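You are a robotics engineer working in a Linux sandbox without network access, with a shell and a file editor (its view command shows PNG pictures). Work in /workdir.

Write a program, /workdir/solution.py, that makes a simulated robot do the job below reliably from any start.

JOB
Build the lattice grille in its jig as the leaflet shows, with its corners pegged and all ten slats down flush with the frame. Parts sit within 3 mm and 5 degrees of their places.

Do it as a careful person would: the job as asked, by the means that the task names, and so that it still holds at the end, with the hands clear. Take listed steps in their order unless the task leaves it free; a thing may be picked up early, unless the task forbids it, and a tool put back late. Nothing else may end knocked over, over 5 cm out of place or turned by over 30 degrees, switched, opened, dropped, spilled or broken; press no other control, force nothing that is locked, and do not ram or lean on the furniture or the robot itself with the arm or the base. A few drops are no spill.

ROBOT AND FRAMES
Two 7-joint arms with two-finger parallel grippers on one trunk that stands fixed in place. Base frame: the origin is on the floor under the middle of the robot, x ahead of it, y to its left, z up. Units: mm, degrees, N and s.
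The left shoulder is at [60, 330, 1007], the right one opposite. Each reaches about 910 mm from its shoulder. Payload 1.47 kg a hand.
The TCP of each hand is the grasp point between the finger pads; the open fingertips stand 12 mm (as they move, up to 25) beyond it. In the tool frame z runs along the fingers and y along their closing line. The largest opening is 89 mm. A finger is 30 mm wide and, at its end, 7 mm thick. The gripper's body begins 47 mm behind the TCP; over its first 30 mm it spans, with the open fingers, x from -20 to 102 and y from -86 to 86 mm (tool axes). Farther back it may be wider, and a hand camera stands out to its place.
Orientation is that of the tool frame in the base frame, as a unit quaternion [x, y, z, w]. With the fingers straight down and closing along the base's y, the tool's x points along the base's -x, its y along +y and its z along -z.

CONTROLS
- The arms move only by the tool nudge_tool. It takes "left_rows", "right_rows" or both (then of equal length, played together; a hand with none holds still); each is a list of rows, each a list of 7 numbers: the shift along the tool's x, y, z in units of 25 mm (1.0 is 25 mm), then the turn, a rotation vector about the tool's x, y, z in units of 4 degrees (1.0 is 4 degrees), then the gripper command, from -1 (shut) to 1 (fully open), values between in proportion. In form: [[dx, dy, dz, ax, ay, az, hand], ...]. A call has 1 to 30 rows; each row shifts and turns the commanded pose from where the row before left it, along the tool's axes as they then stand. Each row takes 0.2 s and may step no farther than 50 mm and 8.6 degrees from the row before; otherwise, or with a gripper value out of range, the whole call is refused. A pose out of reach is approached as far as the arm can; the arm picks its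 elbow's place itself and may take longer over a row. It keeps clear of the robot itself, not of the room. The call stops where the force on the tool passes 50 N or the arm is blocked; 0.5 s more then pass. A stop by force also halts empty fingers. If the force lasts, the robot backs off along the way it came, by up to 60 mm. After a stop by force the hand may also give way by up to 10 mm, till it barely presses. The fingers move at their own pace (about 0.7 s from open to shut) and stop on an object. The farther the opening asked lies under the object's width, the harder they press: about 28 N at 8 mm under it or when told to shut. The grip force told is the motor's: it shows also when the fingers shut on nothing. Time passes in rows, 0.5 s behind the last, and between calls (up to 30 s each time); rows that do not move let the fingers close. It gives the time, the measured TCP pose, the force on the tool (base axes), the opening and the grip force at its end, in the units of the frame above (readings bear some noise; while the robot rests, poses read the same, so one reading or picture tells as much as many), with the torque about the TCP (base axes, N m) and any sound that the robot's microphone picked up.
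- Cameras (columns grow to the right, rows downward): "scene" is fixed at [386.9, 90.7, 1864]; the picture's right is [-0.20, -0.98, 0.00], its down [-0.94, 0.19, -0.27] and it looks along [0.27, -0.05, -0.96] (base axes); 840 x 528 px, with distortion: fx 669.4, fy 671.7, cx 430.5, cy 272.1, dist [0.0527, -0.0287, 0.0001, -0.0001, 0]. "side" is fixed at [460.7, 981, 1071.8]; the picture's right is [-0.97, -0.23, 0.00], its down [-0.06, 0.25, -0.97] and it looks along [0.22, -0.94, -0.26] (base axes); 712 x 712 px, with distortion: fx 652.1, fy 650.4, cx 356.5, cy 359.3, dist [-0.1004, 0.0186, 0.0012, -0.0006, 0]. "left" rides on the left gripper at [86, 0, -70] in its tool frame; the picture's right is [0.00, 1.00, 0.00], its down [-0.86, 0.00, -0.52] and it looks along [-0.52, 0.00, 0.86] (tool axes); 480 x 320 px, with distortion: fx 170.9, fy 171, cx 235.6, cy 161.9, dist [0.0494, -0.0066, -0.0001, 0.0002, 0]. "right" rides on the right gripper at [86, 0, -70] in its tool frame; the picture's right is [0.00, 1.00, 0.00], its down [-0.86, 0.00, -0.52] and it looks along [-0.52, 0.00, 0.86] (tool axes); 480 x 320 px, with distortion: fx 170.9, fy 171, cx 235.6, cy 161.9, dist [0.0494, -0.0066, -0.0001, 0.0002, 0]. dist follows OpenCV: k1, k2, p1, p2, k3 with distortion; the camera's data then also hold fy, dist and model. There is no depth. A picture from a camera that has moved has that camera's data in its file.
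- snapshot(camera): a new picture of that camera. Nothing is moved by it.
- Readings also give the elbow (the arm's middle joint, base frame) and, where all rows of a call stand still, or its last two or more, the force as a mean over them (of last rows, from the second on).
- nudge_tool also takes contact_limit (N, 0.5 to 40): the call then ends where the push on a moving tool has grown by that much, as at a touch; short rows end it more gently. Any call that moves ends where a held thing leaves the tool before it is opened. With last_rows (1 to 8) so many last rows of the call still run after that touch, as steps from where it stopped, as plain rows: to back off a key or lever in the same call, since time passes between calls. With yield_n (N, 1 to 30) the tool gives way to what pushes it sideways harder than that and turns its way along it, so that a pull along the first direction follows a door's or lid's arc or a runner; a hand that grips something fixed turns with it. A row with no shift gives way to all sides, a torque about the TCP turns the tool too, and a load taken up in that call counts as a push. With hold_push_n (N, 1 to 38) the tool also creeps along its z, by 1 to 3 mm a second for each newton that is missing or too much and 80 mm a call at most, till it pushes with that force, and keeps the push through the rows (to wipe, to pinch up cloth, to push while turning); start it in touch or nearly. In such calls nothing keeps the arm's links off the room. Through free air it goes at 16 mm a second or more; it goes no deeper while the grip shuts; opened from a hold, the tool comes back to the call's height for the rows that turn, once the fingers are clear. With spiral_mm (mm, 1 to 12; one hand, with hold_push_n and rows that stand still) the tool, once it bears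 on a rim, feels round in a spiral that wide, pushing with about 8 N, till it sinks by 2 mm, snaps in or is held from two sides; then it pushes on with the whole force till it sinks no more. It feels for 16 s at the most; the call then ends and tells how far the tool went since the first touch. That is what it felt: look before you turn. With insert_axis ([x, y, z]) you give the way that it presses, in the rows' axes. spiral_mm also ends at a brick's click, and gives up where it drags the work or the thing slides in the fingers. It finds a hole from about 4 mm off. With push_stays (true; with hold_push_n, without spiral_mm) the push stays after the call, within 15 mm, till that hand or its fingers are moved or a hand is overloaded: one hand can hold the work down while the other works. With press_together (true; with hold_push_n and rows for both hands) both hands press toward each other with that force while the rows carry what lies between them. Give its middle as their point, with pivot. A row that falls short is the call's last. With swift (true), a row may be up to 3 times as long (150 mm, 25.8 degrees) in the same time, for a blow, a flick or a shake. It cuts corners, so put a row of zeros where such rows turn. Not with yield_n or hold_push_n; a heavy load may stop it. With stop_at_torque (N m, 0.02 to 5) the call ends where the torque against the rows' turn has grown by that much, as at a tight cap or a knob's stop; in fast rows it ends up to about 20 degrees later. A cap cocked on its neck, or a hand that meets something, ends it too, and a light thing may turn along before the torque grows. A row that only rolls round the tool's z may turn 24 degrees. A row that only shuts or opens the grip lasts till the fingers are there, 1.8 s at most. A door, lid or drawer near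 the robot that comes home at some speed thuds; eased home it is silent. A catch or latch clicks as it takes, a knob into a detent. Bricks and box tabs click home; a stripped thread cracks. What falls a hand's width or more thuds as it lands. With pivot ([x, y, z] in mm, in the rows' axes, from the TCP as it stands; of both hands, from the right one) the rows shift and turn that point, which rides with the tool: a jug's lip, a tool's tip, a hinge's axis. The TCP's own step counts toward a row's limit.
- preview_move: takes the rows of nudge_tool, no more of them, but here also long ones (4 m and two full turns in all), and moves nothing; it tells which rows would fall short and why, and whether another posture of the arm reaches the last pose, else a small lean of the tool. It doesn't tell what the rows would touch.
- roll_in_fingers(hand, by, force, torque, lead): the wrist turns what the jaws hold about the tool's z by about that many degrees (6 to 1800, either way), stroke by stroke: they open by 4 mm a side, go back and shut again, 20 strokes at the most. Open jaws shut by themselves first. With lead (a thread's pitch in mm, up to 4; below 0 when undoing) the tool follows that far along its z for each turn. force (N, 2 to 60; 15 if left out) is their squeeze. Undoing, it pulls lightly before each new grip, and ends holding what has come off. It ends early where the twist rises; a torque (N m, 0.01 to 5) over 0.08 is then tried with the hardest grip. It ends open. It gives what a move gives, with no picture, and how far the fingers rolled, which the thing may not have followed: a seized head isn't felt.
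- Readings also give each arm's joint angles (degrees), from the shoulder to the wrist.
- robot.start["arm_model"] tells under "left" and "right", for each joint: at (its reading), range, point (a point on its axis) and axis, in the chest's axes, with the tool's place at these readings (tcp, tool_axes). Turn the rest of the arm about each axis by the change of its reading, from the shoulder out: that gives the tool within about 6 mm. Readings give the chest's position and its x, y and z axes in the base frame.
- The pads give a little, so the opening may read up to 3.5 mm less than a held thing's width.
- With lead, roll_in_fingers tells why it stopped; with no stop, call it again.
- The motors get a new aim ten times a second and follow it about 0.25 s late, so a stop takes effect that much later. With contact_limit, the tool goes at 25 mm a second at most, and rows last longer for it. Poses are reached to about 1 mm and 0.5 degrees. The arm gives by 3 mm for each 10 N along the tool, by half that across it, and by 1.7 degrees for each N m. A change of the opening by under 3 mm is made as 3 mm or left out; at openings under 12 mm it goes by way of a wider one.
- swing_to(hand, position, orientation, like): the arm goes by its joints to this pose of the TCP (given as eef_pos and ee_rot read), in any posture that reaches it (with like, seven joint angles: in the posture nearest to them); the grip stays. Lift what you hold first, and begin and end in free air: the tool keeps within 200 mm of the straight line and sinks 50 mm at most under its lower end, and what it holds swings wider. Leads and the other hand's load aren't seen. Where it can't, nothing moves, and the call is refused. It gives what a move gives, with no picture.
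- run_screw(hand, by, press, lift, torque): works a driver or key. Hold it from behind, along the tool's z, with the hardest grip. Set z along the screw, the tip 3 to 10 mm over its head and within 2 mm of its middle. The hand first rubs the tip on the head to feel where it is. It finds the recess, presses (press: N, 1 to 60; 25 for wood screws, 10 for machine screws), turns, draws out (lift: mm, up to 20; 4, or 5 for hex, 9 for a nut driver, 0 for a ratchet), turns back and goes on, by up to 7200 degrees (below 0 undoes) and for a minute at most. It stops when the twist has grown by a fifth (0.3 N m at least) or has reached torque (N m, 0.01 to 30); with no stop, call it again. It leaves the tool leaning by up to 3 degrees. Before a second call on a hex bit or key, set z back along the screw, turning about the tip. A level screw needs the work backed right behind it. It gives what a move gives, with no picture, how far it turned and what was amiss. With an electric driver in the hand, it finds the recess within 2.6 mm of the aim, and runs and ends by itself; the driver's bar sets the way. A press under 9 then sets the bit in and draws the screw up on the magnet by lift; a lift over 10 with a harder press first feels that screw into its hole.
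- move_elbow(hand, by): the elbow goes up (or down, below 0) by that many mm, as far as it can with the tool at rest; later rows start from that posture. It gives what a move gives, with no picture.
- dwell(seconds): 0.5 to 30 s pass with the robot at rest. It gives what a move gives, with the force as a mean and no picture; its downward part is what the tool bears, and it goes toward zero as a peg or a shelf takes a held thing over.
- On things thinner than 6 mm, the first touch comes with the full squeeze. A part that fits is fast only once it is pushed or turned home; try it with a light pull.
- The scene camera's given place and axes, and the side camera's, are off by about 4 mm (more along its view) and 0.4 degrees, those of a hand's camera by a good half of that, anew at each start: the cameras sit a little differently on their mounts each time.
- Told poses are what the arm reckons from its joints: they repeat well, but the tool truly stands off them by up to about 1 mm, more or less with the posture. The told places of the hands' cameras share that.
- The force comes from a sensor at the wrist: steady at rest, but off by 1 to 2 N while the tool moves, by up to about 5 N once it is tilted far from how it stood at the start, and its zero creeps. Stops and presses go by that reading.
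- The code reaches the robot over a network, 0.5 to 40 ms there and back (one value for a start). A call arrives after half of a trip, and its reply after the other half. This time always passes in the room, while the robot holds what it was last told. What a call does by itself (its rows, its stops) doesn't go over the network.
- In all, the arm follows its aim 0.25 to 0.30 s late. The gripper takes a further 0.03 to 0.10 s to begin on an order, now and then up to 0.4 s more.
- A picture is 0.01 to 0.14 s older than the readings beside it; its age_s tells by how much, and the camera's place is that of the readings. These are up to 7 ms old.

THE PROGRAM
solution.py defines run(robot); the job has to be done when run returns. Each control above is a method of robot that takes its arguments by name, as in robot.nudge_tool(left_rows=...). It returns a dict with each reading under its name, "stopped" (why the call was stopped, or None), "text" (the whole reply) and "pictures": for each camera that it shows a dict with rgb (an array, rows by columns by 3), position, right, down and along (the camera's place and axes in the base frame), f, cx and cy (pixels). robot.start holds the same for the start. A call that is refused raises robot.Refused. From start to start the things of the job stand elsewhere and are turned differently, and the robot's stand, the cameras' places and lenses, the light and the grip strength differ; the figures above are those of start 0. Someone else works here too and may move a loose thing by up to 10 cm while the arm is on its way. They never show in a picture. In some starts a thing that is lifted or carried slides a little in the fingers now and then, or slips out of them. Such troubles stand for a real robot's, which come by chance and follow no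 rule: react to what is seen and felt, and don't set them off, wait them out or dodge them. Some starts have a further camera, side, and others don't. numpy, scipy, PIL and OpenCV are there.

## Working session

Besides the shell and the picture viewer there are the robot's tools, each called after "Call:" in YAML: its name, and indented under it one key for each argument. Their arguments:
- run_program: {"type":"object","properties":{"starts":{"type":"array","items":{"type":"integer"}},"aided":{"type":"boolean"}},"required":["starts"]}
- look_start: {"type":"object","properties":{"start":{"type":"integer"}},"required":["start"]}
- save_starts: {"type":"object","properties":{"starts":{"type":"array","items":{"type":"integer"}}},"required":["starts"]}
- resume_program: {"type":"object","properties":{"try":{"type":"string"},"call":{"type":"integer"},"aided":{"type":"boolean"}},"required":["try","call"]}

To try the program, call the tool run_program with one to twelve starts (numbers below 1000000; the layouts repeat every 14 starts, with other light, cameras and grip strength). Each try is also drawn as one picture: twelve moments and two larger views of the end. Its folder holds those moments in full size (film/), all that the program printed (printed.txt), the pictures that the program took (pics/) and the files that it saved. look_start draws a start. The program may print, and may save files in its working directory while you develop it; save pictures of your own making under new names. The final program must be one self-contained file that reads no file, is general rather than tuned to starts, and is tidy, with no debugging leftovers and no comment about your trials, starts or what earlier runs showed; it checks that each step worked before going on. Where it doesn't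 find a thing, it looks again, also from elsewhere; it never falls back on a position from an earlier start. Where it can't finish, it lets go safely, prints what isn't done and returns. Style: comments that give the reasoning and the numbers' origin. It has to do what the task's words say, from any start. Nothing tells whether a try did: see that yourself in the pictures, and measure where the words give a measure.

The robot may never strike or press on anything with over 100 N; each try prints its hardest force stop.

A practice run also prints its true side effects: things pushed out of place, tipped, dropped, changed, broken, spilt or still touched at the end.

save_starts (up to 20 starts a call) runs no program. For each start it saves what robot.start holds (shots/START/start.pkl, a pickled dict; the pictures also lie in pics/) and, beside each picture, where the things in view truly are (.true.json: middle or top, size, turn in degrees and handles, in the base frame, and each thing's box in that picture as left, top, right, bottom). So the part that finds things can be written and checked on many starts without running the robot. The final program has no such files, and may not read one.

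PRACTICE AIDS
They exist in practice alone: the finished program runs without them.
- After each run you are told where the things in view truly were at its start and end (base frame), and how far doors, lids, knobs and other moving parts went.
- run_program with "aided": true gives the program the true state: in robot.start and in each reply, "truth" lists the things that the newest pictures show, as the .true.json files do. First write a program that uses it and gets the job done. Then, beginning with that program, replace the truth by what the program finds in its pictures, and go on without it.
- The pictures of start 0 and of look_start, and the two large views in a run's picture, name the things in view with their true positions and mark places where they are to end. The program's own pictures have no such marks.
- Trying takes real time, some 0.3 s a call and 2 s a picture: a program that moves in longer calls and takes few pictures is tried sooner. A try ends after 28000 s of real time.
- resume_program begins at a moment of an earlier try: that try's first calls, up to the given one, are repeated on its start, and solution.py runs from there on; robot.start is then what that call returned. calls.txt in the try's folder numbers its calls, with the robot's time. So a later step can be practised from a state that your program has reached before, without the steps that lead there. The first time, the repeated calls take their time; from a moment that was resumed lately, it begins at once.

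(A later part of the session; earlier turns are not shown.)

```bash
cd /workdir/dev; cut -c1-220 ../runs/035_start64/notes.txt | head -90
```

```text
[0] == checkpoint 131 built 2
[3] review: lost stile [ 859.13 -291.77  753.87]
[13]    way round stile [ 440. -226. -207.  248.]
[13] locate stile True [ 876.34 -290.42  753.16] yaw -91 tilt 3 [[1.01, 0.69, 0.87], [0.94, 0.53, 0.92]] #1 267/0.68/0.37 #2 269/0.72/0.37 #3 274/0.75/0.29 #4 286/0.80/0.31 
[13] == checkpoint 144 built 2
[25]    way round stile [ 219. -291. -277.  204.]
[25] locate stile True [ 852.21 -299.08  753.48] yaw -91 tilt 180 [[0.97, 0.94, 0.96], [0.96, 0.94, 0.96]] #5 160/0.99/0.37 #6 70/1.00/0.08 #7 70/1.00/0.09 #8 64/1.00/0.09 
[25] == checkpoint 156 built 2
[25] pick right q2 s2 t-1 p15 r-18 d9 184.2
[28] sight stile [-0.46  0.47 -0.06  0.    0.   -0.15] #9 81/0.91/0.09 [0.9  0.65] 
[31] sight stile [ 0.55  0.25 -0.28  0.    0.    0.03] #10 74/0.82/0.13 [0.7  0.77] 
[34]    SHORT right [ 1.06  3.9  -6.42 -0.87  0.08 -0.09] [-14.2, 74.0, 22.0, 37.7, -4.1, 53.3, -100.2]
[34]   gap 0.0 [-1.1  0.1  8.9]
[35] TROUBLE the stile is not between the fingers as it should be
[35] == checkpoint 166 built 2
[38] review: lost stile [ 876.34 -290.42  753.16]
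[41]    SHORT right [-2.2  -0.49  6.4   0.21 -0.86 -0.22] [-4.5, 46.4, 7.0, 69.1, -5.7, 50.7, 0.4]
[49]    way round stile [639. -22.  18. 406.]
[49] locate stile True [ 886.54 -289.85  753.54] yaw -86 tilt 4 [[0.86, 0.92, 0.77], [0.87, 0.45, 0.95]] #11 265/0.85/0.27 #12 275/0.88/0.10 #13 276/0.88/0.22 #14 271/0.88/0.21 
[49] == checkpoint 180 built 2
[62]    way round stile [ 341. -201. -150.  327.]
[62] locate stile True [ 862.13 -299.22  753.56] yaw -85 tilt 180 [[0.95, 0.98, 0.96], [0.93, 0.98, 0.96]] #15 151/1.00/0.33 #16 110/1.00/0.08 #17 107/1.00/0.12 #18 109/1.00/0.11 
[62] == checkpoint 193 built 2
[62] push right [-14.95  -1.23   0.  ] 225.0 lean 22 22
[66] sight stile [-0.14  0.22 -0.09  0.    0.   -0.02] #19 117/1.00/0.15 [0.94 0.89] 
[69]    STOP row 5 ( touch
[69]   give 2.5 4.8
[71] == checkpoint 202 built 2
[74]    SHORT right [ 3.3   1.04  3.59  0.44  0.2  -0.31] [-31.8, 8.7, -11.4, 118.8, 2.8, 52.6, -2.6]
[85]    way round stile [ 325. -180. -141.  277.]
[85] locate stile True [ 864.22 -298.98  753.51] yaw 95 tilt 179 [[0.94, 0.97, 0.96], [0.92, 0.97, 0.9]] #20 141/0.99/0.49 #21 124/1.00/0.11 #22 62/1.00/0.11 #23 124/1.00/0.12 
[85] == checkpoint 216 built 2
[85] push right [-24.92  -1.98   0.  ] 265.0 lean 22 22
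[88] sight stile [ 0.11  0.17 -0.21  0.    0.    0.03] #24 112/1.00/0.14 [0.93 0.89] 
[91]    STOP row 5 ( touch
[91]   give 2.5 5.2
[93] == checkpoint 224 built 2
[106]    way round stile [ 325. -188. -148.  283.]
[106] locate stile True [ 864.58 -298.8   753.32] yaw 95 tilt 179 [[0.94, 0.97, 0.96], [0.92, 0.97, 0.93]] #25 142/0.99/0.41 #26 124/1.00/0.14 #27 62/1.00/0.09 #28 124/1.00/0.10 
[106] == checkpoint 237 built 2
[106] push right [-24.92  -2.01   0.  ] 265.0 lean 22 22
[109] sight stile [ 0.06 -0.16  0.11  0.    0.    0.03] #29 109/1.00/0.12 [0.93 0.88] 
[112]    STOP row 5 ( touch
[112]   give 2.5 5.1
[114] == checkpoint 245 built 2
[127]    way round stile [ 381. -143.  -78.  319.]
[127] locate stile True [ 865.41 -298.56  753.44] yaw 95 tilt 180 [[0.92, 0.97, 0.96], [0.82, 0.97, 0.96]] #30 140/0.99/0.49 #31 124/0.99/0.09 #32 122/1.00/0.22 #33 124/0.99/0.21 
[127] == checkpoint 258 built 2
[127] push right [-24.92  -2.03   0.  ] 265.0 lean 22 22
[130] sight stile [0.24 0.03 0.02 0.   0.   0.08] #34 112/1.00/0.11 [0.93 0.89] 
[133]    STOP row 5 ( touch
[133]   give 2.5 5.0
[135] == checkpoint 266 built 2
[148]    way round stile [ 319. -175. -117.  274.]
[148] locate stile True [ 865.88 -298.75  753.39] yaw 95 tilt 179 [[0.89, 0.97, 0.96], [0.87, 0.97, 0.91]] #35 138/1.00/0.42 #36 123/1.00/0.11 #37 61/1.00/0.11 #38 122/0.99/0.11 
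[148] == checkpoint 279 built 2
[148] push right [-24.92  -2.02   0.  ] 265.0 lean 24 24
[151] sight stile [ 0.14  0.01 -0.07  0.    0.   -0.09] #39 108/1.00/0.10 [0.93 0.88] 
[154]    STOP row 5 ( touch
[154]   give 2.5 5.2
[156] == checkpoint 287 built 2
[168]    way round stile [ 385. -161.  -76.  332.]
[168] locate stile True [ 866.83 -298.35  753.49] yaw 95 tilt 180 [[0.88, 0.97, 0.96], [0.85, 0.97, 0.95]] #40 136/0.99/0.44 #41 127/0.99/0.08 #42 127/0.99/0.09 #43 120/1.00/0.11 
[168] == checkpoint 299 built 2
[168] TROUBLE a stile lies where no hand can get at it
[168] GAVE UP a stile lies where no hand can get at it 
[170] cpu 121 time 636.3
```

View /workdir/runs/035_start64/film.png

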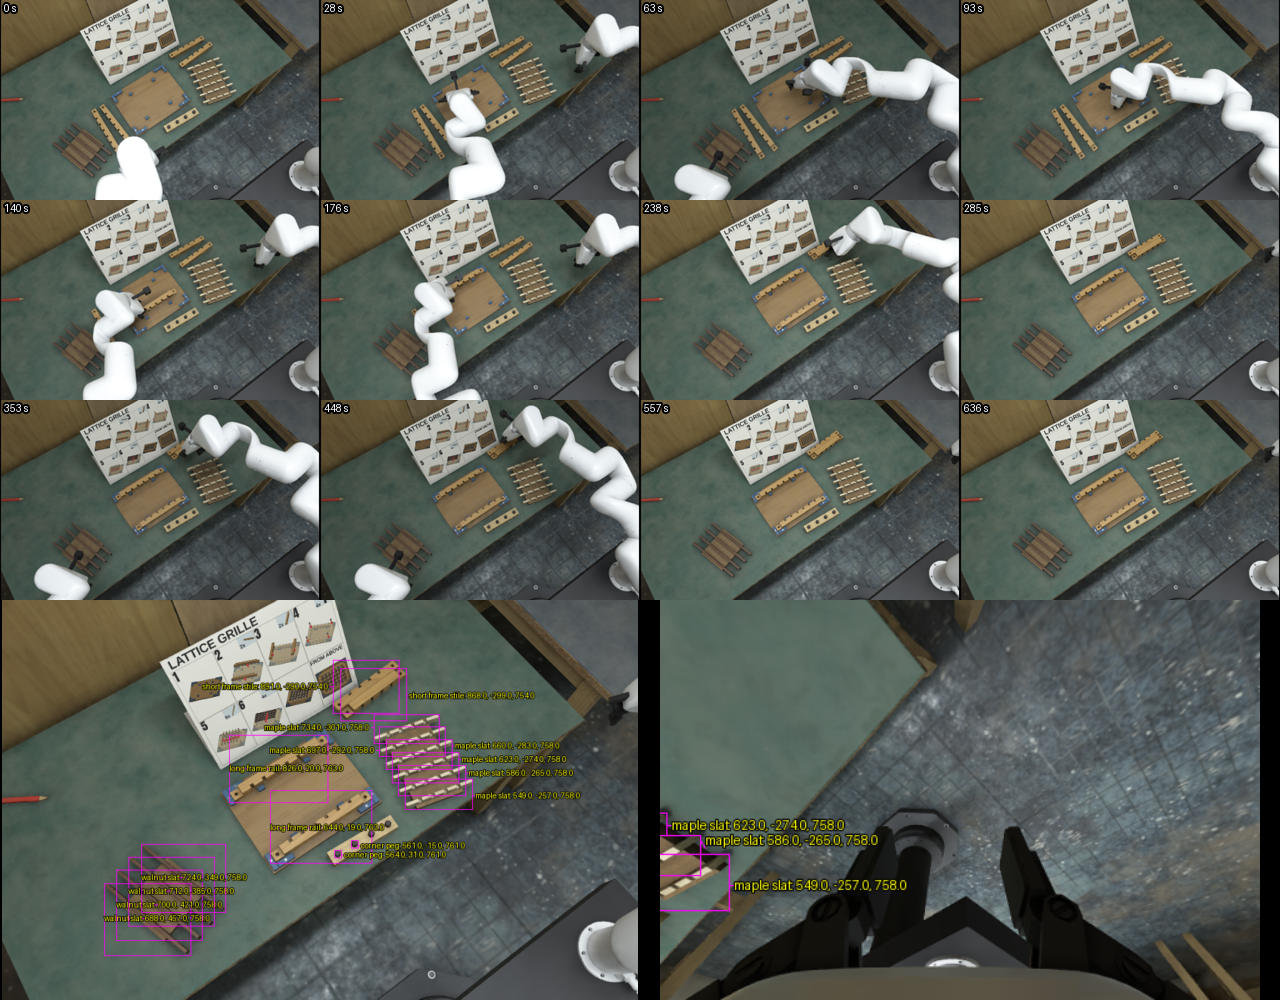

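```bash
cd /workdir/dev; cat /tmp/rows.py; timeout 100 python /tmp/rows.py 035_start64 30 36; timeout 100 python /tmp/rows.py 035_start64 88 94; cat src/50_arm.py
```

```text
import pickle,numpy as np,sys
np.set_printoptions(precision=1,suppress=True,linewidth=200)
L=pickle.load(open('/workdir/runs/%s/log.pkl'%sys.argv[1],'rb'))
for i in range(int(sys.argv[2]),int(sys.argv[3])):
    n,k,r=L[i]
    for h in 'left','right':
      if n=='nudge_tool' and h+'_rows' in k:
        rows=np.array(k[h+'_rows'])
        print(i,h[0],len(rows),rows[:,:3].sum(0)*25,k.get('contact_limit'),np.array(r[h+'_eef_pos']),r[h+'_joint angles'][3],np.array(r[h+'_wrist_force']),r[h+'_finger_gap'],(r['stopped'] or '')[11:int(sys.argv[4]) if len(sys.argv)>4 else 18])
32 r 4 [-4.  -4.2 13.5] 6 [ 846.5 -365.4  786.3] 36.1 [-0.2  0.8  2.5] 38.0 
33 r 1 [0. 0. 0.] None [ 847.6 -365.9  792.2] 37.7 [-1.1  0.   8.9] 0.0 
35 r 1 [0. 0. 0.] None [ 847.5 -365.9  792.4] 38.1 [0.1 0.2 0.7] 38.0 
89 r 1 [0. 0. 0.] None [ 861.7 -299.5  844.6] 40.1 [ 0.7 -0.4  1.2] 0.0 
90 r 1 [-13.9  -1.1  37.1] 6 [ 862.7 -299.   805.1] 40.2 [ 0.6 -0.1  0.7] 0.0 
91 r 5 [-5.7 -0.2 13.9] 4 [ 863.6 -298.9  795.2] 40.5 [ 0.5 -0.5  2. ] 0.0 row 5 (
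92 r 7 [-24.1   0.   -7. ] 11.0 [ 838.7 -299.9  792.4] 59.4 [ 1.  -0.2  1.1] 0.0 
93 r 1 [ 2.8  0.  -1.6] None [ 840.  -299.3  795.3] 58.6 [ 0.1 -0.2  0.7] 0.0 


# ---------------------------------------------------------------------------
# An arm
# ---------------------------------------------------------------------------

# Link lengths, from robot.start["arm_model"].
UPPER_ARM, FOREARM, FOREARM_KINK, WRIST_OFFSET, HAND = 297.7, 351.2, 12.75, 76.0, 247.0
MOST_STRETCH = UPPER_ARM + FOREARM - 4
LEAST_BEND = 14.0     # degrees; a straighter wrist flips over
MOST_TWIST = 150.0    # degrees; the last joint ends at 175
ELBOW_UP = [-42, 17, 0, 105, 0, 57, 0]     # joint angles at the parking place
OPEN = 89.0
TRAVEL_HEIGHT = 75.0  # over the bench; the peg heads in the frame are the highest things, at 49
DOWN = step(rx=180)          # fingers down, camera toward +x
CAMERA = step(86, 0, -70, ry=-31) @ step(rz=90)     # in the tool; good enough to aim it
# The hand's outermost points, and balls (centre, radius) around wrist, camera and gripper.
HULL = np.vstack([grid((-16, 16), (-26, 26), [26]), grid((-37, 102), (-56, 56), [-47])])
BALLS = np.array([(0, 0, -240, 65), (0, 0, -150, 60), (80, 0, -75, 45), (0, 0, -70, 70),
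                  (0, 0, 0, 35)])


class Trouble(Exception):
    """A step didn't work. Its part, if it has one, may no longer be where it was."""

    def __init__(self, text, part=None):
        super().__init__(f"the {part.shape.name} {text}" if part else text)
        self.part = part


class Arm:
    """An arm with its gripper and camera."""

    def __init__(self, robot, name):
        self.robot, self.name, self.side = robot, name, 1 if name == "left" else -1
        self.shoulder = np.array([60, 330 * self.side, 1007])
        self.read(robot.start)
        self.aim, self.opening = self.pose, self.gap
        self.mount = Offset()
        self.floor = BENCH_Z + TRAVEL_HEIGHT     # hand and load travel over this height
        self.bias = np.eye(4)     # from its told pose to its true one, as last seen over the jig
        # What it holds, how it took hold, and where the tool is in that thing's frame.
        self.load, self.grasp, self.hold = None, None, None

    def read(self, reply):
        self.pose = step(*reply[self.name + "_eef_pos"])
        self.pose[:3, :3] = Rotation.from_quat(reply[self.name + "_ee_rot"]).as_matrix()
        self.gap = reply[self.name + "_finger_gap"]
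        # Once the upper arm has passed the upright, the shoulder works the wrong way round.
        self.flipped = reply[self.name + "_joint angles"][1] < 0
        self.force = np.array(reply[self.name + "_wrist_force"])  #DEV

    def reserve(self, poses):
        """About how many degrees these tool poses leave to the nearest limit of a joint."""
        x, y, z, tcp = np.moveaxis(poses[..., :3, :], -1, 0)
        out = tcp - HAND * z - self.shoulder
        along = dot(out, z)
        across = np.hypot(dot(out, x), dot(out, y)) - WRIST_OFFSET
        stretch = np.hypot(along, across)
        cosine = (stretch ** 2 + FOREARM ** 2 - UPPER_ARM ** 2) / (2 * FOREARM * stretch)
        bend = np.degrees(np.arctan2(across, along) - np.arccos(np.clip(cosine, -1, 1)))
        twist = np.degrees(np.arctan2(dot(out, y), dot(out, x)))
        return np.min([(MOST_STRETCH - stretch) / 2, bend - FOREARM_KINK - LEAST_BEND,
                       MOST_TWIST - abs(twist)], axis=0)

    def can_reach(self, poses):
        return self.reserve(poses) > 0

    def can_work(self, poses):
        """Whether it reaches these poses and can lift a part out of its seat from them."""
        return self.can_reach(poses) & self.can_reach(raised(poses, 30))

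    def clearance(self, poses, other, other_poses, balls=BALLS):
        """The room between this arm and the other: forearms, and these balls of the hands."""
        def centres(arm, tools):
            hand = apply(tools, balls[:, :3])
            wrist = hand[..., :1, :]
            return np.concatenate([hand, wrist + (arm.shoulder - wrist) * [[0.15], [0.35]]], -2)

        radii = np.r_[balls[:, 3], 70, 70]
        apart = centres(self, poses)[..., None, :] - centres(other, other_poses)[..., None, :, :]
        return (norm(apart, axis=-1) - radii - radii[:, None]).min((-1, -2))

    def bearing(self, point):
        return heading(point - self.shoulder)

    def leaning(self, point, lean, twist=0.0, sideways=0.0):
        """The tool at point, fingers leaning away from the shoulder, camera twisted from there."""
        return (step(*point, rz=self.bearing(point)) @ step(rx=sideways) @ step(ry=-lean)
                @ step(rz=twist) @ DOWN)

    def overview(self):
        """The tool pose from which the camera looks down on this arm's half of the bench."""
        return self.leaning(np.array([570, 260 * self.side, 1030]), 30)

    def vantage(self, thing, worth, other=None, other_poses=()):
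        """The tool pose that shows the whole thing best and is clear of the other arm.

        worth rates the directions from the thing to the camera; nearness counts as well.
        """
        spots = grid(row(17, 30), row(17, 30), [30, 60, 90]) + [*thing.centre[:2], self.floor]
        poses = np.array([self.leaning(thing.centre, *angles)
                          for angles in grid((0, 15, 30, 45), row(13, 22), row(3, 25))])
        poses = np.repeat(poses[:, None], len(spots), 1)
        poses[..., :3, 3] = spots
        poses = poses[self.reserve(poses) > 5]
        cameras = poses @ CAMERA
        ends = (thing.ends(25) - cameras[:, None, :3, 3]) @ cameras[:, :3, :3]
        x, y, depth = np.moveaxis(ends, -1, 0)
        # The picture spans 1.4 by 0.9 depths each way; shut fingers fill its lower middle.
        good = ((np.hypot(x / 1.15, y / 0.7) < depth) & (y < 0.3 * abs(x))).all(1)
        hull = apply(poses, HULL)
        good &= (hull[..., 2].min(1) > self.floor) & (hull[..., 0].max(1) < LEAFLET - 50)
        for pose, share in itertools.product(other_poses, (0, 0.15, 0.3, 0.5)):
            on_the_way = poses[good]
            on_the_way[:, :3, 3] += share * (self.aim - on_the_way)[:, :3, 3]
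            good[good] = self.clearance(on_the_way, other, pose) > 35
        ways = cameras[good, :3, 3] - thing.centre
        score = worth(unit(ways)) / (depth[good].max(1) + norm(ways, axis=1))
        return poses[good][score.argmax()] if good.any() else self.overview()

    def swing(self, start, end):
        """Poses from start to end that turn about the upright, so that a load stays level."""
        turn = start[:3, :3] @ end[:3, :3].T
        turn = heading((turn[0, 0] + turn[1, 1], turn[0, 1] - turn[1, 0]))
        # Of the two ways round, take the one on which the camera doesn't pass the shoulder.
        a, b = (self.bearing(p[:3, 3]) + wrapped(heading(p[:3, 0]) - self.bearing(p[:3, 3]))
                for p in (start, end))
        turn = b - a + wrapped(turn - (b - a))
        rest = between(step(rz=turn) @ start, end)[3:]
        shift = end[:3, 3] - start[:3, 3]
        count = int(max(norm(shift) / 40, (abs(turn) + norm(rest)) / 8)) + 1
        # Where the straight way is out of reach, bow it back or up.
        bows = grid(np.arange(0, -200, -5), [0], np.arange(0, 200, 5))
        bows = bows[norm(bows, axis=1).argsort()]
        for share in np.arange(1, count + 1) / count:
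            pose = step(rz=share * turn) @ start @ step(0, 0, 0, *share * rest)
            fingers, point = (start + share * (end - start))[:3, 2:].T
            if not self.load:     # then the fingers may point the same way all along
                pose = step(0, 0, 0, *np.degrees(np.cross(pose[:3, 2], unit(fingers)))) @ pose
            trials = np.tile(pose, (len(bows), 1, 1))
            trials[:, :3, 3] = apply(step(*point, rz=self.bearing(point)), bows)
            yield trials[self.can_reach(trials).argmax()]

    def move(self, *poses, stride=45.0, **options):
        """Go through the poses, by at most stride mm a row. False if something stopped it."""
        rows = []
        for pose in poses:
            way = between(self.aim, pose)
            count = int(max(norm(way[:3]) / stride, norm(way[3:]) / 8.3)) + 1
            for left in range(count, 0, -1):
                part = between(self.aim, pose) / left
                part[:3] = part[:3].round(1)      # as the robot rounds them
                rows.append([*(part / [25, 25, 25, 4, 4, 4]).tolist(),
                             float(min(2 * self.opening / OPEN - 1, 1))])
                self.aim = self.aim @ step(*part)
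        for first in range(0, len(rows), 30):
            options[self.name + "_rows"] = rows[first:first + 30]
            reply = self.robot.nudge_tool(**options)
            self.read(reply)
            if reply["stopped"]:
                break
        if not reply["stopped"] and norm(between(self.aim, self.pose)) > 3:
            self.read(self.robot.dwell(seconds=1.0))      # it may only be late
        # Rows count from the commanded pose, which a stop or a shortfall sets to the tool's.
        there = not reply["stopped"] and norm(between(self.aim, self.pose)) < 5
        if not reply['stopped'] and not there: note('   SHORT', self.name, between(self.aim, self.pose), reply[self.name + '_joint angles'])  #DEV
        if not there:
            self.aim = self.pose
        if self.load:
            self.load.pose = self.pose @ inv(self.hold)
            if self.gap < 3:      # the thinnest part has 7.2, and the pads give by up to 3.5
                part, self.load = self.load, None
                part.pivot = None
                raise Trouble("has slipped out of the fingers", part)
        return there

    def trim_aim(self):
        """At rest in free air, the readings show where the commanded pose is, with some noise."""
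        miss = between(self.aim, self.pose)
        self.aim = self.aim @ step(*miss * (0.4 if norm(miss) < 1 else 0.8))

    def high(self, pose):
        """The pose, raised until hand and load pass over everything on the bench."""
        points = HULL
        if self.load:
            points = np.vstack([points, Thing(self.load.shape, inv(self.hold)).corners()])
        return raised(pose, max(0, self.floor - apply(pose, points)[:, 2].min()))

    def travel(self, pose):
        """Up, and across to over the pose. False if it didn't get there."""
        up, end = self.high(self.aim), self.high(pose)
        return (norm(between(self.aim, end)) < 1
                or self.move(*self.swing(self.aim, up), *self.swing(up, end)))

    def park(self):
        """Beside the robot and short of the bench, where it hides nothing."""
        pose = self.leaning(np.array([420, 660 * self.side, 900]), 0)
        self.travel(pose)
        if self.flipped:
            try:
                self.read(self.robot.swing_to(
                    hand=self.name, position=pose[:3, 3].tolist(), like=ELBOW_UP,
                    orientation=Rotation.from_matrix(pose[:3, :3]).as_quat().tolist()))
            except self.robot.Refused:
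                return      # it can work on as it is, only with less reach across
            self.aim = self.pose
            note('   swung', self.name, Spy.now.last[self.name + '_joint angles'], between(pose, self.pose))  #DEV

    def stand_by(self):
        """Out of the other arm's way over the jig."""
        if self.flipped:
            self.park()
        self.travel(self.leaning(np.array([560, 460 * self.side, 880]), 0, -60 * self.side))

    def grip(self, opening):
        self.opening = opening
        self.move(self.aim)

    def take(self, part, grasp):
        self.grip(0)
        note('  gap', self.gap, self.force)  #DEV
        if abs(self.gap - grasp.width) > 3.5:
            self.grip(grasp.opening)
            raise Trouble("is not between the fingers as it should be", part)
        self.load, self.grasp, self.hold, part.pivot = part, grasp, grasp.hold, grasp.pivot

    def let_go(self, distance=30):
        """Open, and draw the fingers off the part the way they came."""
        away = (self.pose @ inv(self.grasp.hold) @ self.grasp.pivot)[:3, 2]
        self.load.pivot, self.load = None, None
        self.grip(max(self.grasp.opening, self.gap + 10))
        self.move(step(*distance * away) @ self.aim, stride=10)
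```

```bash
cd /workdir/dev; grep -n "def free_run" -A14 src/20_shapes.py; grep -n "def touches" -A16 src/20_shapes.py; grep -n "def gripper_shape" -A26 src/20_shapes.py; grep -n "def finger_length" -A5 src/20_shapes.py; grep -n "BAR_HEIGHT\b.*=\|STOP_HEIGHT.*=\|^STILE\|^RAIL\|^LEAFLET\|^BENCH" src/20_shapes.py; grep -h -A4 "\] push" ../runs/0[12]*/notes.txt | grep "push\|locate" | cut -c1-90 | head -60
```

```text
254:    def free_run(self, way, most, others):
255-        """How far, up to most, it can shift in this direction before it meets any of the others."""
256-        for length in np.r_[0:most:4, most]:
257-            if Thing(self.shape, step(*length * way) @ self.pose).touches(others, -0.5):
258-                return length - 4
259-        return most
244:    def touches(self, others, margin):
245-        """Whether it comes within margin of any of the others."""
246-        def enters(a, b):
247-            points = apply(inv(b.pose) @ a.pose, a.shape.edges(np.zeros(3))[0])
248-            low, high = b.shape.bounds + [[-margin], [margin]]
249-            return b.shape.contains(points[((points > low) & (points < high)).all(1)], margin).any()
250-
251-        return any(enters(self, other) or other.shape is not BENCH and enters(other, self)
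252-                   for other in others)
253-
254-    def free_run(self, way, most, others):
255-        """How far, up to most, it can shift in this direction before it meets any of the others."""
256-        for length in np.r_[0:most:4, most]:
257-            if Thing(self.shape, step(*length * way) @ self.pose).touches(others, -0.5):
258-                return length - 4
259-        return most
192:def gripper_shape(gap, margin, camera=True):
193-    """Pads, their backs, links, housing and camera, in tool axes, grown by margin."""
194-    tip, pad = finger_length(gap), gap / 2
195-    fingers = [(12, pad, pad + 7, tip - 3, tip),
196-               (15.5, pad, pad + 7, tip - 40, tip - 3),
197-               (8.5, pad, pad + 13.5, tip - 42, tip - 7.5),
198-               (15, pad, pad + 20, tip - 50, tip - 38),
199-               (15, min(pad, 12), pad + 32, -60, tip - 47),
200-               (9, pad, 54 + 0.36 * gap, -65, tip - 56)]
201-    boxes = [(-x, x, *sorted([s * y0, s * y1]), z0, z1)
202-             for x, y0, y1, z0, z1 in fingers for s in (-1, 1)]
203-    boxes += [(-22, 22, -54, 54, -70, -45), (-37, 33, -56, 56, -150, -62)]
204-    boxes += [(33, 102, -22, 22, -110, -47)] * camera
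205-    return Boxes("gripper", [(*box + margin * np.tile([-1, 1], 3), HOLE) for box in boxes])
206-
207-
208-class Thing:
209-    """A shape and where it is believed to be."""
210-
211-    def __init__(self, shape, pose):
212-        self.shape, self.pose = shape, pose
213-        self.pivot = None     # while it is held: the frame between the pads, in its own
214-
215-    def at(self, *point):
216-        return apply(self.pose, point)
217-
218-    def corners(self):
186:def finger_length(gap):
187-    """How far the tips stand beyond the TCP, from touching the bench at these openings."""
188-    return np.interp(gap, [0, 24, 40, 60, 89], [25.0, 25.4, 24.3, 21.3, 12.5])
189-
190-
191-@functools.cache
6:BENCH_Z = 740.0       # the bench top; the jig's fit corrects it
7:BENCH_FRONT = 530.0   # its front edge is at most this far ahead
8:LEAFLET = 930.0       # and the leaflet's foot at least this far
10:BAR_WIDTH, BAR_HEIGHT, LAP = 24.0, 28.0, 14.0
13:RAIL_X, STILE_Y = 91.4, 125.0   # the frame's centre lines in the jig
14:BOARD, STOP_HEIGHT = 8.8, 9.4
170:RAIL = frame_bar("rail", STILE_Y, 6, 0)
171:STILE = frame_bar("stile", RAIL_X, 4, LAP)
183:BENCH = Boxes("bench", [(-3000, 3000, -3000, 3000, -30, 0, GREEN)])
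[155] push right [-35.    -0.33   0.  ] lean 32
[176] locate stile True [ 841.75 -275.12  754.31] yaw -87 tilt 1 [[0.8, 0.97, 0.92], [0.81
[167] push right [  3.19 -14.66   0.  ] lean 34
[188] locate stile True [ 924.96 -289.3   753.27] yaw -78 tilt 3 [[0.96, 0.97, 0.61], [0.9
[25] push right [   7.37 -109.75    0.  ] lean 46 42
[41] locate peg True [ 902.8  -110.54  745.53] yaw 180 tilt 78 [0.65, 0.43] #8 81/0.84/0.4
[41] push right [  -0.93 -110.      0.  ] lean 46 42
[57] locate peg True [ 903.12 -110.89  745.99] yaw 177 tilt 80 [0.65, 0.41] #13 85/0.87/0.
[57] push right [  -4.8 -109.9    0. ] lean 46 40
[73] locate peg True [ 903.   -110.88  745.69] yaw 179 tilt 80 [0.65, 0.4] #18 86/0.88/0.4
[73] push right [  -2.79 -109.96    0.  ] lean 46 40
[89] locate peg True [ 902.88 -110.89  746.04] yaw 179 tilt 77 [0.63, 0.41] #23 81/0.91/0.
[89] push right [  -2.34 -109.98    0.  ] lean 46 40
[105] locate peg True [ 902.7  -110.56  745.5 ] yaw 180 tilt 76 [0.66, 0.43] #28 82/0.88/0
[105] push right [  -0.55 -110.      0.  ] lean 46 42
[121] locate peg True [ 902.85 -110.58  745.73] yaw 180 tilt 76 [0.63, 0.45] #33 82/0.84/0
[121] push right [  -0.67 -110.      0.  ] lean 46 42
[137] locate peg True [ 903.31 -110.99  746.15] yaw 177 tilt 82 [0.63, 0.4] #38 86/0.78/0.
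[137] push right [  -4.93 -109.89    0.  ] lean 46 40
[153] locate peg True [ 902.79 -110.85  745.98] yaw -180 tilt 77 [0.65, 0.45] #43 83/0.81/
[153] push right [   0.41 -110.      0.  ] lean 46 42
[169] locate peg True [ 902.52 -110.8   745.81] yaw -179 tilt 78 [0.63, 0.42] #48 85/0.85/
[169] push right [   1.77 -109.99    0.  ] lean 46 42
[185] locate peg True [ 902.83 -110.85  746.35] yaw 178 tilt 80 [0.63, 0.4] #53 85/0.91/0.
[185] push right [  -4.78 -109.9     0.  ] lean 46 40
[201] locate peg True [ 902.72 -110.89  746.63] yaw 176 tilt 82 [0.62, 0.37] #58 84/0.95/0
[201] push right [  -7.41 -109.75    0.  ] lean 46 40
[217] locate peg True [ 902.63 -110.94  746.55] yaw 177 tilt 81 [0.65, 0.39] #63 85/0.91/0
[217] push right [  -6.64 -109.8     0.  ] lean 46 40
[233] locate peg True [ 902.69 -110.51  746.38] yaw -180 tilt 72 [0.43, 0.62] #68 71/0.89/
[233] push right [   0.8 -110.     0. ] lean 46 42
[249] locate peg True [ 902.24 -110.88  746.22] yaw -180 tilt 78 [0.62, 0.42] #73 81/0.95/
[249] push right [   0.66 -110.      0.  ] lean 46 42
[265] locate peg True [ 902.58 -111.11  746.63] yaw 178 tilt 80 [0.63, 0.39] #78 86/0.94/0
[265] push right [  -3.84 -109.93    0.  ] lean 46 40
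[281] locate peg True [ 903.05 -110.96  746.04] yaw 177 tilt 80 [0.63, 0.4] #83 83/0.89/0.
[281] push right [  -5.96 -109.84    0.  ] lean 46 40
[297] locate peg True [ 902.65 -110.76  745.97] yaw 179 tilt 80 [0.63, 0.42] #88 86/0.93/0
[297] push right [  -1.88 -109.98    0.  ] lean 46 40
[313] locate peg True [ 902.13 -110.96  746.27] yaw -178 tilt 76 [0.64, 0.44] #93 82/0.84/
[313] push right [   4.76 -109.9     0.  ] lean 46 42
[330] locate peg True [ 903.   -111.1   746.17] yaw 177 tilt 83 [0.63, 0.39] #98 86/0.81/0
[330] push right [  -5.47 -109.86    0.  ] lean 46 40
[347] locate peg True [ 902.36 -110.78  746.23] yaw 179 tilt 79 [0.6, 0.43] #103 83/0.95/0
[347] push right [  -2.   -109.98    0.  ] lean 46 40
[364] locate peg True [ 902.93 -110.71  746.21] yaw 178 tilt 80 [0.64, 0.39] #108 86/0.83/
[364] push right [  -2.94 -109.96    0.  ] lean 46 40
[380] locate peg True [ 902.25 -110.69  746.1 ] yaw -179 tilt 78 [0.61, 0.42] #113 84/0.85
[380] push right [   2.72 -109.97    0.  ] lean 46 42
[396] locate peg True [ 902.78 -110.9   745.57] yaw -179 tilt 76 [0.65, 0.44] #118 82/0.87
[396] push right [   2.24 -109.98    0.  ] lean 46 42
[412] locate peg True [ 902.33 -110.95  746.62] yaw 179 tilt 79 [0.62, 0.39] #123 83/0.95/
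[412] push right [  -2.66 -109.97    0.  ] lean 46 40
[428] locate peg True [ 902.65 -110.65  745.78] yaw -180 tilt 77 [0.65, 0.46] #128 82/0.84
[428] push right [   0.36 -110.      0.  ] lean 46 42
[444] locate peg True [ 902.68 -110.52  745.56] yaw -179 tilt 77 [0.64, 0.44] #133 84/0.89
[444] push right [   0.97 -110.      0.  ] lean 46 42
[460] locate peg True [ 902.83 -110.77  746.25] yaw 177 tilt 80 [0.62, 0.38] #138 83/0.94/
[460] push right [  -6.52 -109.81    0.  ] lean 46 40
[476] locate peg True [ 902.89 -110.57  745.83] yaw -178 tilt 75 [0.62, 0.43] #143 79/0.81
```

```bash
cd /workdir/dev; python - <<'E'
import cv2,numpy as np
ims=[cv2.imread('../runs/035_start64/seen/%03d.jpg'%n) for n in (6,7,9,10)]
ims=[cv2.resize(i,(720,480)) for i in ims]
cv2.imwrite('out/a.png',np.vstack([np.hstack(ims[:2]),np.hstack(ims[2:])]))
E
```

```text
(no output)
```

View /workdir/dev/out/a.png

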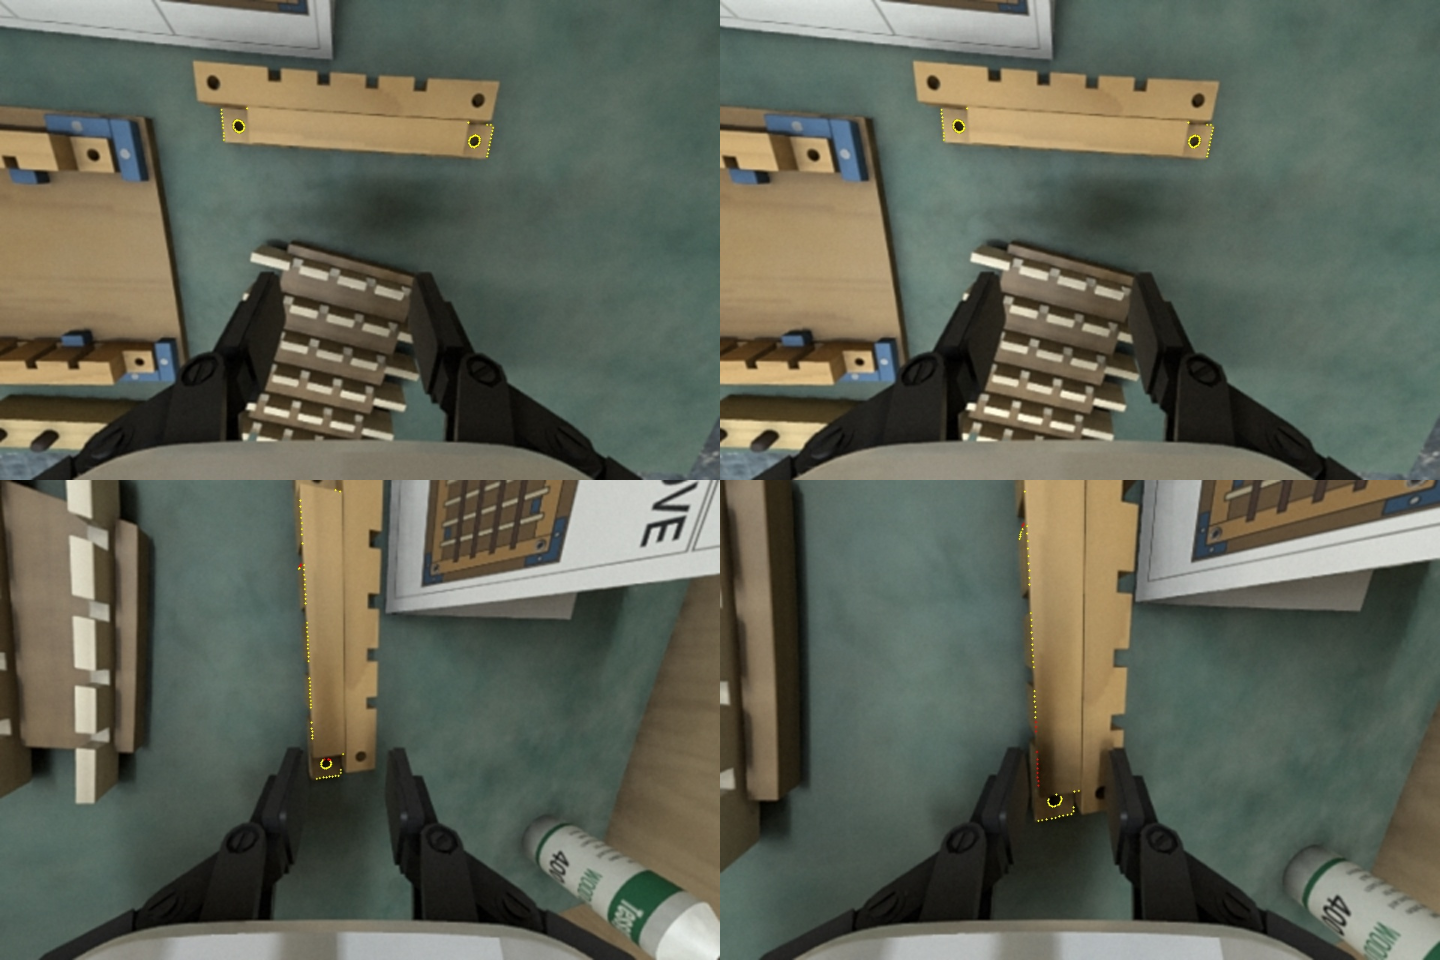

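```bash
cd /workdir/dev; for f in ../runs/0{2[2-9],3[0-3]}*/notes.txt; do n=$(grep -c "\] push" $f); if [ $n -gt 0 ]; then echo $f $n; grep -B3 -A8 "\] push" $f | grep "\] push\|\] locate" | cut -c1-80 | head -9; fi; done; diff <(sed -n '/^def pushes/,/^def best_meeting/p' final_a.py) <(sed -n '/^def pushes/,/^def best_meeting/p' src/60_plan.py)
```

```text
../runs/022_start2/notes.txt 59
[25] locate peg True [ 902.57 -110.06  744.94] yaw -176 tilt 75 [0.64, 0.43] #3 
[25] push right [   7.37 -109.75    0.  ] lean 46 42
[41] locate peg True [ 902.8  -110.54  745.53] yaw 180 tilt 78 [0.65, 0.43] #8 8
[41] push right [  -0.93 -110.      0.  ] lean 46 42
[57] locate peg True [ 903.12 -110.89  745.99] yaw 177 tilt 80 [0.65, 0.41] #13 
[57] push right [  -4.8 -109.9    0. ] lean 46 40
[73] locate peg True [ 903.   -110.88  745.69] yaw 179 tilt 80 [0.65, 0.4] #18 8
[73] push right [  -2.79 -109.96    0.  ] lean 46 40
[89] locate peg True [ 902.88 -110.89  746.04] yaw 179 tilt 77 [0.63, 0.41] #23 
../runs/024_start4/notes.txt 3
[170] push right [-49.79   4.6    0.  ] lean 46 38
[192] locate stile True [ 868.03 -219.63  753.66] yaw -89 tilt 1 [[0.92, 0.98, 0
[192] push right [  0.81 -49.99   0.  ] lean 30 30
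[212] locate stile True [ 868.68 -270.01  754.12] yaw -89 tilt 0 [[0.91, 0.95, 0
[212] push right [-24.99  -0.54   0.  ] lean 30 30
[232] locate stile True [ 853.58 -270.02  754.12] yaw -89 tilt 1 [[0.9, 0.97, 0.
../runs/024_start5/notes.txt 1
[169] push right [-48.86 -10.61   0.  ] lean 48 38
[191] locate stile True [ 875.74 -305.75  753.16] yaw -55 tilt 2 [[1.01, 0.94, 0
../runs/024_start9/notes.txt 2
[177] push right [-50.    -0.42   0.  ] lean 40 36
[199] locate stile True [ 849.68 -297.83  754.3 ] yaw -90 tilt 0 [[0.87, 0.99, 0
[578] locate peg True [591.55 -52.84 747.48] yaw -75 tilt 80 [0.63, 0.43] #129 7
[578] push right [ 0.04 20.    0.  ] lean 0 0
[600] locate peg True [593.32 -39.04 747.2 ] yaw -91 tilt 84 [0.69, 0.41] #134 7
../runs/025_start10/notes.txt 27
[2478] locate maple slat True [752.02  46.37 768.54] yaw -1 tilt 89 [[0.91, 0.74
[2478] push left [ 0.26 15.    0.  ] lean 10 10
[2501] locate maple slat True [728.69  33.44 792.68] yaw -2 tilt 93 [[0.89, 0.63
[2501] push left [-49.96   1.98   0.  ] lean 24 24
[2524] locate maple slat True [751.44  46.52 768.14] yaw -1 tilt 89 [[0.79, 0.77
[2524] push left [ 0.32 15.    0.  ] lean 8 8
[2547] locate maple slat False [749.61  33.14 795.51] yaw 1 tilt 91 [[0.74, 0.45
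[2558] locate maple slat True [747.87  -8.35 768.3 ] yaw 18 tilt 93 [[0.8, 0.84,
[2779] locate maple slat True [718.04  43.   768.88] yaw 172 tilt 90 [[0.64, 0.6
../runs/025_start11/notes.txt 4
[177] push right [-14.93   1.45   0.  ] lean 28 28
[199] locate stile True [ 861.3  -297.56  753.75] yaw -98 tilt 1 [[0.88, 0.96, 0
[225] locate stile True [ 781.08 -285.1   751.52] yaw -96 tilt 89 [[0.9, 0.95, 0
[225] push right [14.91 -1.65  0.  ] lean 0 2
[246] locate stile True [ 781.06 -285.15  751.56] yaw -96 tilt 89 [[0.9, 0.93, 0
[246] push right [14.91 -1.68  0.  ] lean 0 2
[267] locate stile True [ 793.88 -287.13  751.47] yaw -97 tilt 89 [[0.95, 0.97, 
[500] locate peg True [740.99 118.2  756.09] yaw 176 tilt 91 [0.54, 0.4] #105 83
[500] push left [-19.64  -3.79   0.  ] lean 12 12
../runs/025_start12/notes.txt 1
[258] push right [-23.56  -8.36   0.  ] lean 38 38
[280] locate stile True [ 876.22 -300.    755.04] yaw -74 tilt 1 [[0.9, 0.96, 0.
../runs/026_start28/notes.txt 1
[152] push right [-14.69   3.05   0.  ] lean 40 40
[174] locate stile True [ 882.09 -192.75  754.16] yaw -102 tilt 1 [[0.95, 0.98, 
../runs/026_start29/notes.txt 1
[152] push right [-25.    -0.09   0.  ] lean 30 30
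[174] locate stile True [ 855.5  -301.39  752.1 ] yaw -98 tilt 0 [[0.85, 0.97, 0
../runs/027_start31/notes.txt 1
[184] push right [-35.    -0.36   0.  ] lean 32 32
[206] locate stile True [ 849.06 -271.56  753.7 ] yaw -102 tilt 1 [[0.88, 0.98, 
../runs/027_start32/notes.txt 1
[153] push right [-49.78   4.69   0.  ] lean 46 38
[170] locate stile True [ 845.76 -264.15  754.64] yaw -97 tilt 1 [[0.88, 0.97, 0
../runs/027_start33/notes.txt 3
[186] push right [-48.92 -10.33   0.  ] lean 46 38
[207] locate stile True [ 874.34 -295.85  753.57] yaw -87 tilt 1 [[0.88, 0.98, 0
[207] push right [-24.97  -1.12   0.  ] lean 32 32
[227] locate stile True [ 857.75 -296.7   753.62] yaw -87 tilt 2 [[0.88, 0.98, 0
[227] push right [-14.98  -0.72   0.  ] lean 26 26
[248] locate stile True [ 851.18 -297.66  753.32] yaw -83 tilt 1 [[0.84, 0.96, 0
../runs/027_start34/notes.txt 1
[151] push right [-34.96   1.75   0.  ] lean 36 36
[173] locate stile True [ 859.01 -245.28  753.13] yaw -95 tilt 0 [[0.89, 0.97, 0
../runs/027_start37/notes.txt 1
[191] push right [-50.    -0.48   0.  ] lean 40 36
[213] locate stile True [ 851.34 -298.99  754.46] yaw -89 tilt 1 [[0.85, 0.99, 0
../runs/027_start40/notes.txt 1
[151] push right [-23.54  -8.41   0.  ] lean 38 38
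[173] locate stile True [ 871.6  -298.98  753.11] yaw -76 tilt 2 [[0.94, 0.97, 0
../runs/028_start40/notes.txt 1
[151] push right [-23.55  -8.39   0.  ] lean 38 38
[173] locate stile True [ 872.63 -298.93  753.35] yaw -74 tilt 1 [[0.95, 0.96, 0
../runs/028_start42/notes.txt 1
[151] push right [-14.67   3.13   0.  ] lean 38 38
[173] locate stile True [ 873.31 -191.12  753.52] yaw -101 tilt 1 [[0.86, 0.98, 
../runs/028_start43/notes.txt 1
[151] push right [-25.    -0.19   0.  ] lean 32 32
[172] locate stile True [ 860.79 -302.59  753.74] yaw -89 tilt 1 [[0.9, 0.98, 0.
../runs/028_start44/notes.txt 3
[179] locate stile True [ 934.2  -292.18  753.26] yaw -57 tilt 1 [[0.94, 0.98, 0
[179] push right [-12.6   -8.15   0.  ] lean 46 44
[200] locate stile True [ 935.25 -292.22  753.28] yaw -57 tilt 2 [[0.93, 0.99, 0
[200] push right [-12.6   -8.14   0.  ] lean 46 44
[221] locate stile True [ 934.99 -292.64  753.6 ] yaw -57 tilt 1 [[0.94, 0.99, 0
[221] push right [-12.6   -8.14   0.  ] lean 48 44
[244] locate stile True [ 922.42 -301.16  753.5 ] yaw -47 tilt 1 [[0.89, 0.99, 0
../runs/028_start45/notes.txt 1
[152] push right [-35.    -0.51   0.  ] lean 32 32
[173] locate stile True [ 851.28 -273.13  754.24] yaw -90 tilt 0 [[0.9, 0.98, 0.
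../runs/028_start46/notes.txt 2
[151] push right [-49.81   4.38   0.  ] lean 46 38
[168] locate stile True [ 911.09 -219.86  753.49] yaw -95 tilt 1 [[0.97, 0.95, 0
[168] push right [-49.81   4.39   0.  ] lean 48 38
[190] locate stile True [ 860.98 -218.83  753.59] yaw -96 tilt 0 [[0.84, 0.95, 0
../runs/028_start47/notes.txt 1
[168] push right [-48.89 -10.48   0.  ] lean 46 38
[191] locate stile True [ 868.89 -300.38  753.49] yaw -71 tilt 2 [[0.98, 0.98, 0
../runs/028_start48/notes.txt 1
[184] push right [-34.95   1.85   0.  ] lean 36 36
[207] locate stile True [ 854.95 -242.44  753.68] yaw -107 tilt 1 [[0.89, 0.99, 
../runs/029_start51/notes.txt 4
[152] push right [-50.   -0.4   0. ] lean 40 36
[174] locate stile True [ 849.37 -304.87  754.15] yaw -83 tilt 0 [[0.84, 0.98, 0
[354] locate maple slat True [ 740.17 -305.96  757.95] yaw 93 tilt 91 [[1.23, 0.
[354] push right [14.98  0.74  0.  ] lean 0 0
[376] locate maple slat True [ 740.69 -305.84  757.75] yaw 93 tilt 91 [[1.24, 0.
[376] push right [14.98  0.74  0.  ] lean 0 0
[398] locate maple slat True [ 741.76 -306.02  757.9 ] yaw 93 tilt 92 [[1.23, 0.
[398] push right [14.98  0.74  0.  ] lean 0 0
[420] locate maple slat True [ 743.17 -305.96  757.89] yaw 92 tilt 90 [[1.24, 0.
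../runs/029_start53/notes.txt 3
[152] push right [-14.92   1.5    0.  ] lean 28 28
[174] locate stile True [ 861.2  -296.91  753.89] yaw -97 tilt 0 [[0.83, 0.8, 0.
[268] locate peg True [611.24 -28.24 751.81] yaw -54 tilt 68 [0.73, 0.52] #57 65
[268] push right [-2.16 19.88  0.  ] lean 0 0
[290] locate peg True [611.66 -12.06 751.51] yaw -40 tilt 60 [0.77, 0.54] #61 60
[290] push right [-6.95 18.75  0.  ] lean 4 4
[310] locate peg True [536.49 -22.15 746.47] yaw -126 tilt 84 [0.76, 0.5] #65 48
../runs/029_start54/notes.txt 1
[152] push right [-23.54  -8.42   0.  ] lean 40 38
[174] locate stile True [ 883.53 -297.57  753.67] yaw -64 tilt 1 [[0.95, 0.99, 0
../runs/029_start56/notes.txt 1
[151] push right [-14.68   3.1    0.  ] lean 38 38
[174] locate stile True [ 872.66 -191.31  754.79] yaw -101 tilt 0 [[0.9, 0.99, 0
../runs/029_start57/notes.txt 1
[175] push right [-25.    -0.15   0.  ] lean 32 32
[197] locate stile True [ 781.7  -284.77  754.31] yaw -87 tilt 1 [[0.76, 0.99, 0
../runs/029_start59/notes.txt 1
[218] push right [-35.    -0.37   0.  ] lean 32 32
[239] locate stile True [ 850.91 -272.31  753.71] yaw -90 tilt 0 [[0.9, 0.96, 0.
../runs/031_start0/notes.txt 1
[157] push right [-14.68   3.07   0.  ] lean 40 40
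[180] locate stile True [ 882.41 -192.2   751.77] yaw -104 tilt 2 [[0.9, 0.95, 0
../runs/031_start1/notes.txt 1
[207] push right [-25.    -0.09   0.  ] lean 32 32
[228] locate stile True [ 855.38 -304.02  753.8 ] yaw -88 tilt 9 [[0.9, 0.96, 0.
3a4,5
>     if part.shape is not PEG and abs(way @ part.axis) > 0.7:
>         lengths = np.r_[lengths, 75, 100]      # so far that an end comes clear of a neighbour
29c31,32
<                     yield Push(arm, start, ends[turns.argmin()], length * way)
---
>                     cost = length + 10 * (PUSH_GAP - gap)
>                     yield Push(cost, arm, start, ends[turns.argmin()], length * way)
34,35c37,41
< def best_push(arms, part, places, others):
<     """The shortest push that lets the part be picked up, else the one that brings it nearest."""
---
> def best_push(arms, part, places, others, tried=()):
>     """The surest push that lets the part be picked up, else the one that brings it nearest."""
>     def doubt(push):
>         return 40 * repeats(push.start, tried)
> 
37c43
<         return min(norm(part.centre + push.shift - arm.shoulder) for arm in arms)
---
>         return min(norm(part.centre + push.shift - arm.shoulder) for arm in arms) + doubt(push)
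46c52
<     for push in sorted(options, key=lambda push: norm(push.shift).round()):
---
>     for push in sorted(options, key=lambda push: push.cost + doubt(push)):
```

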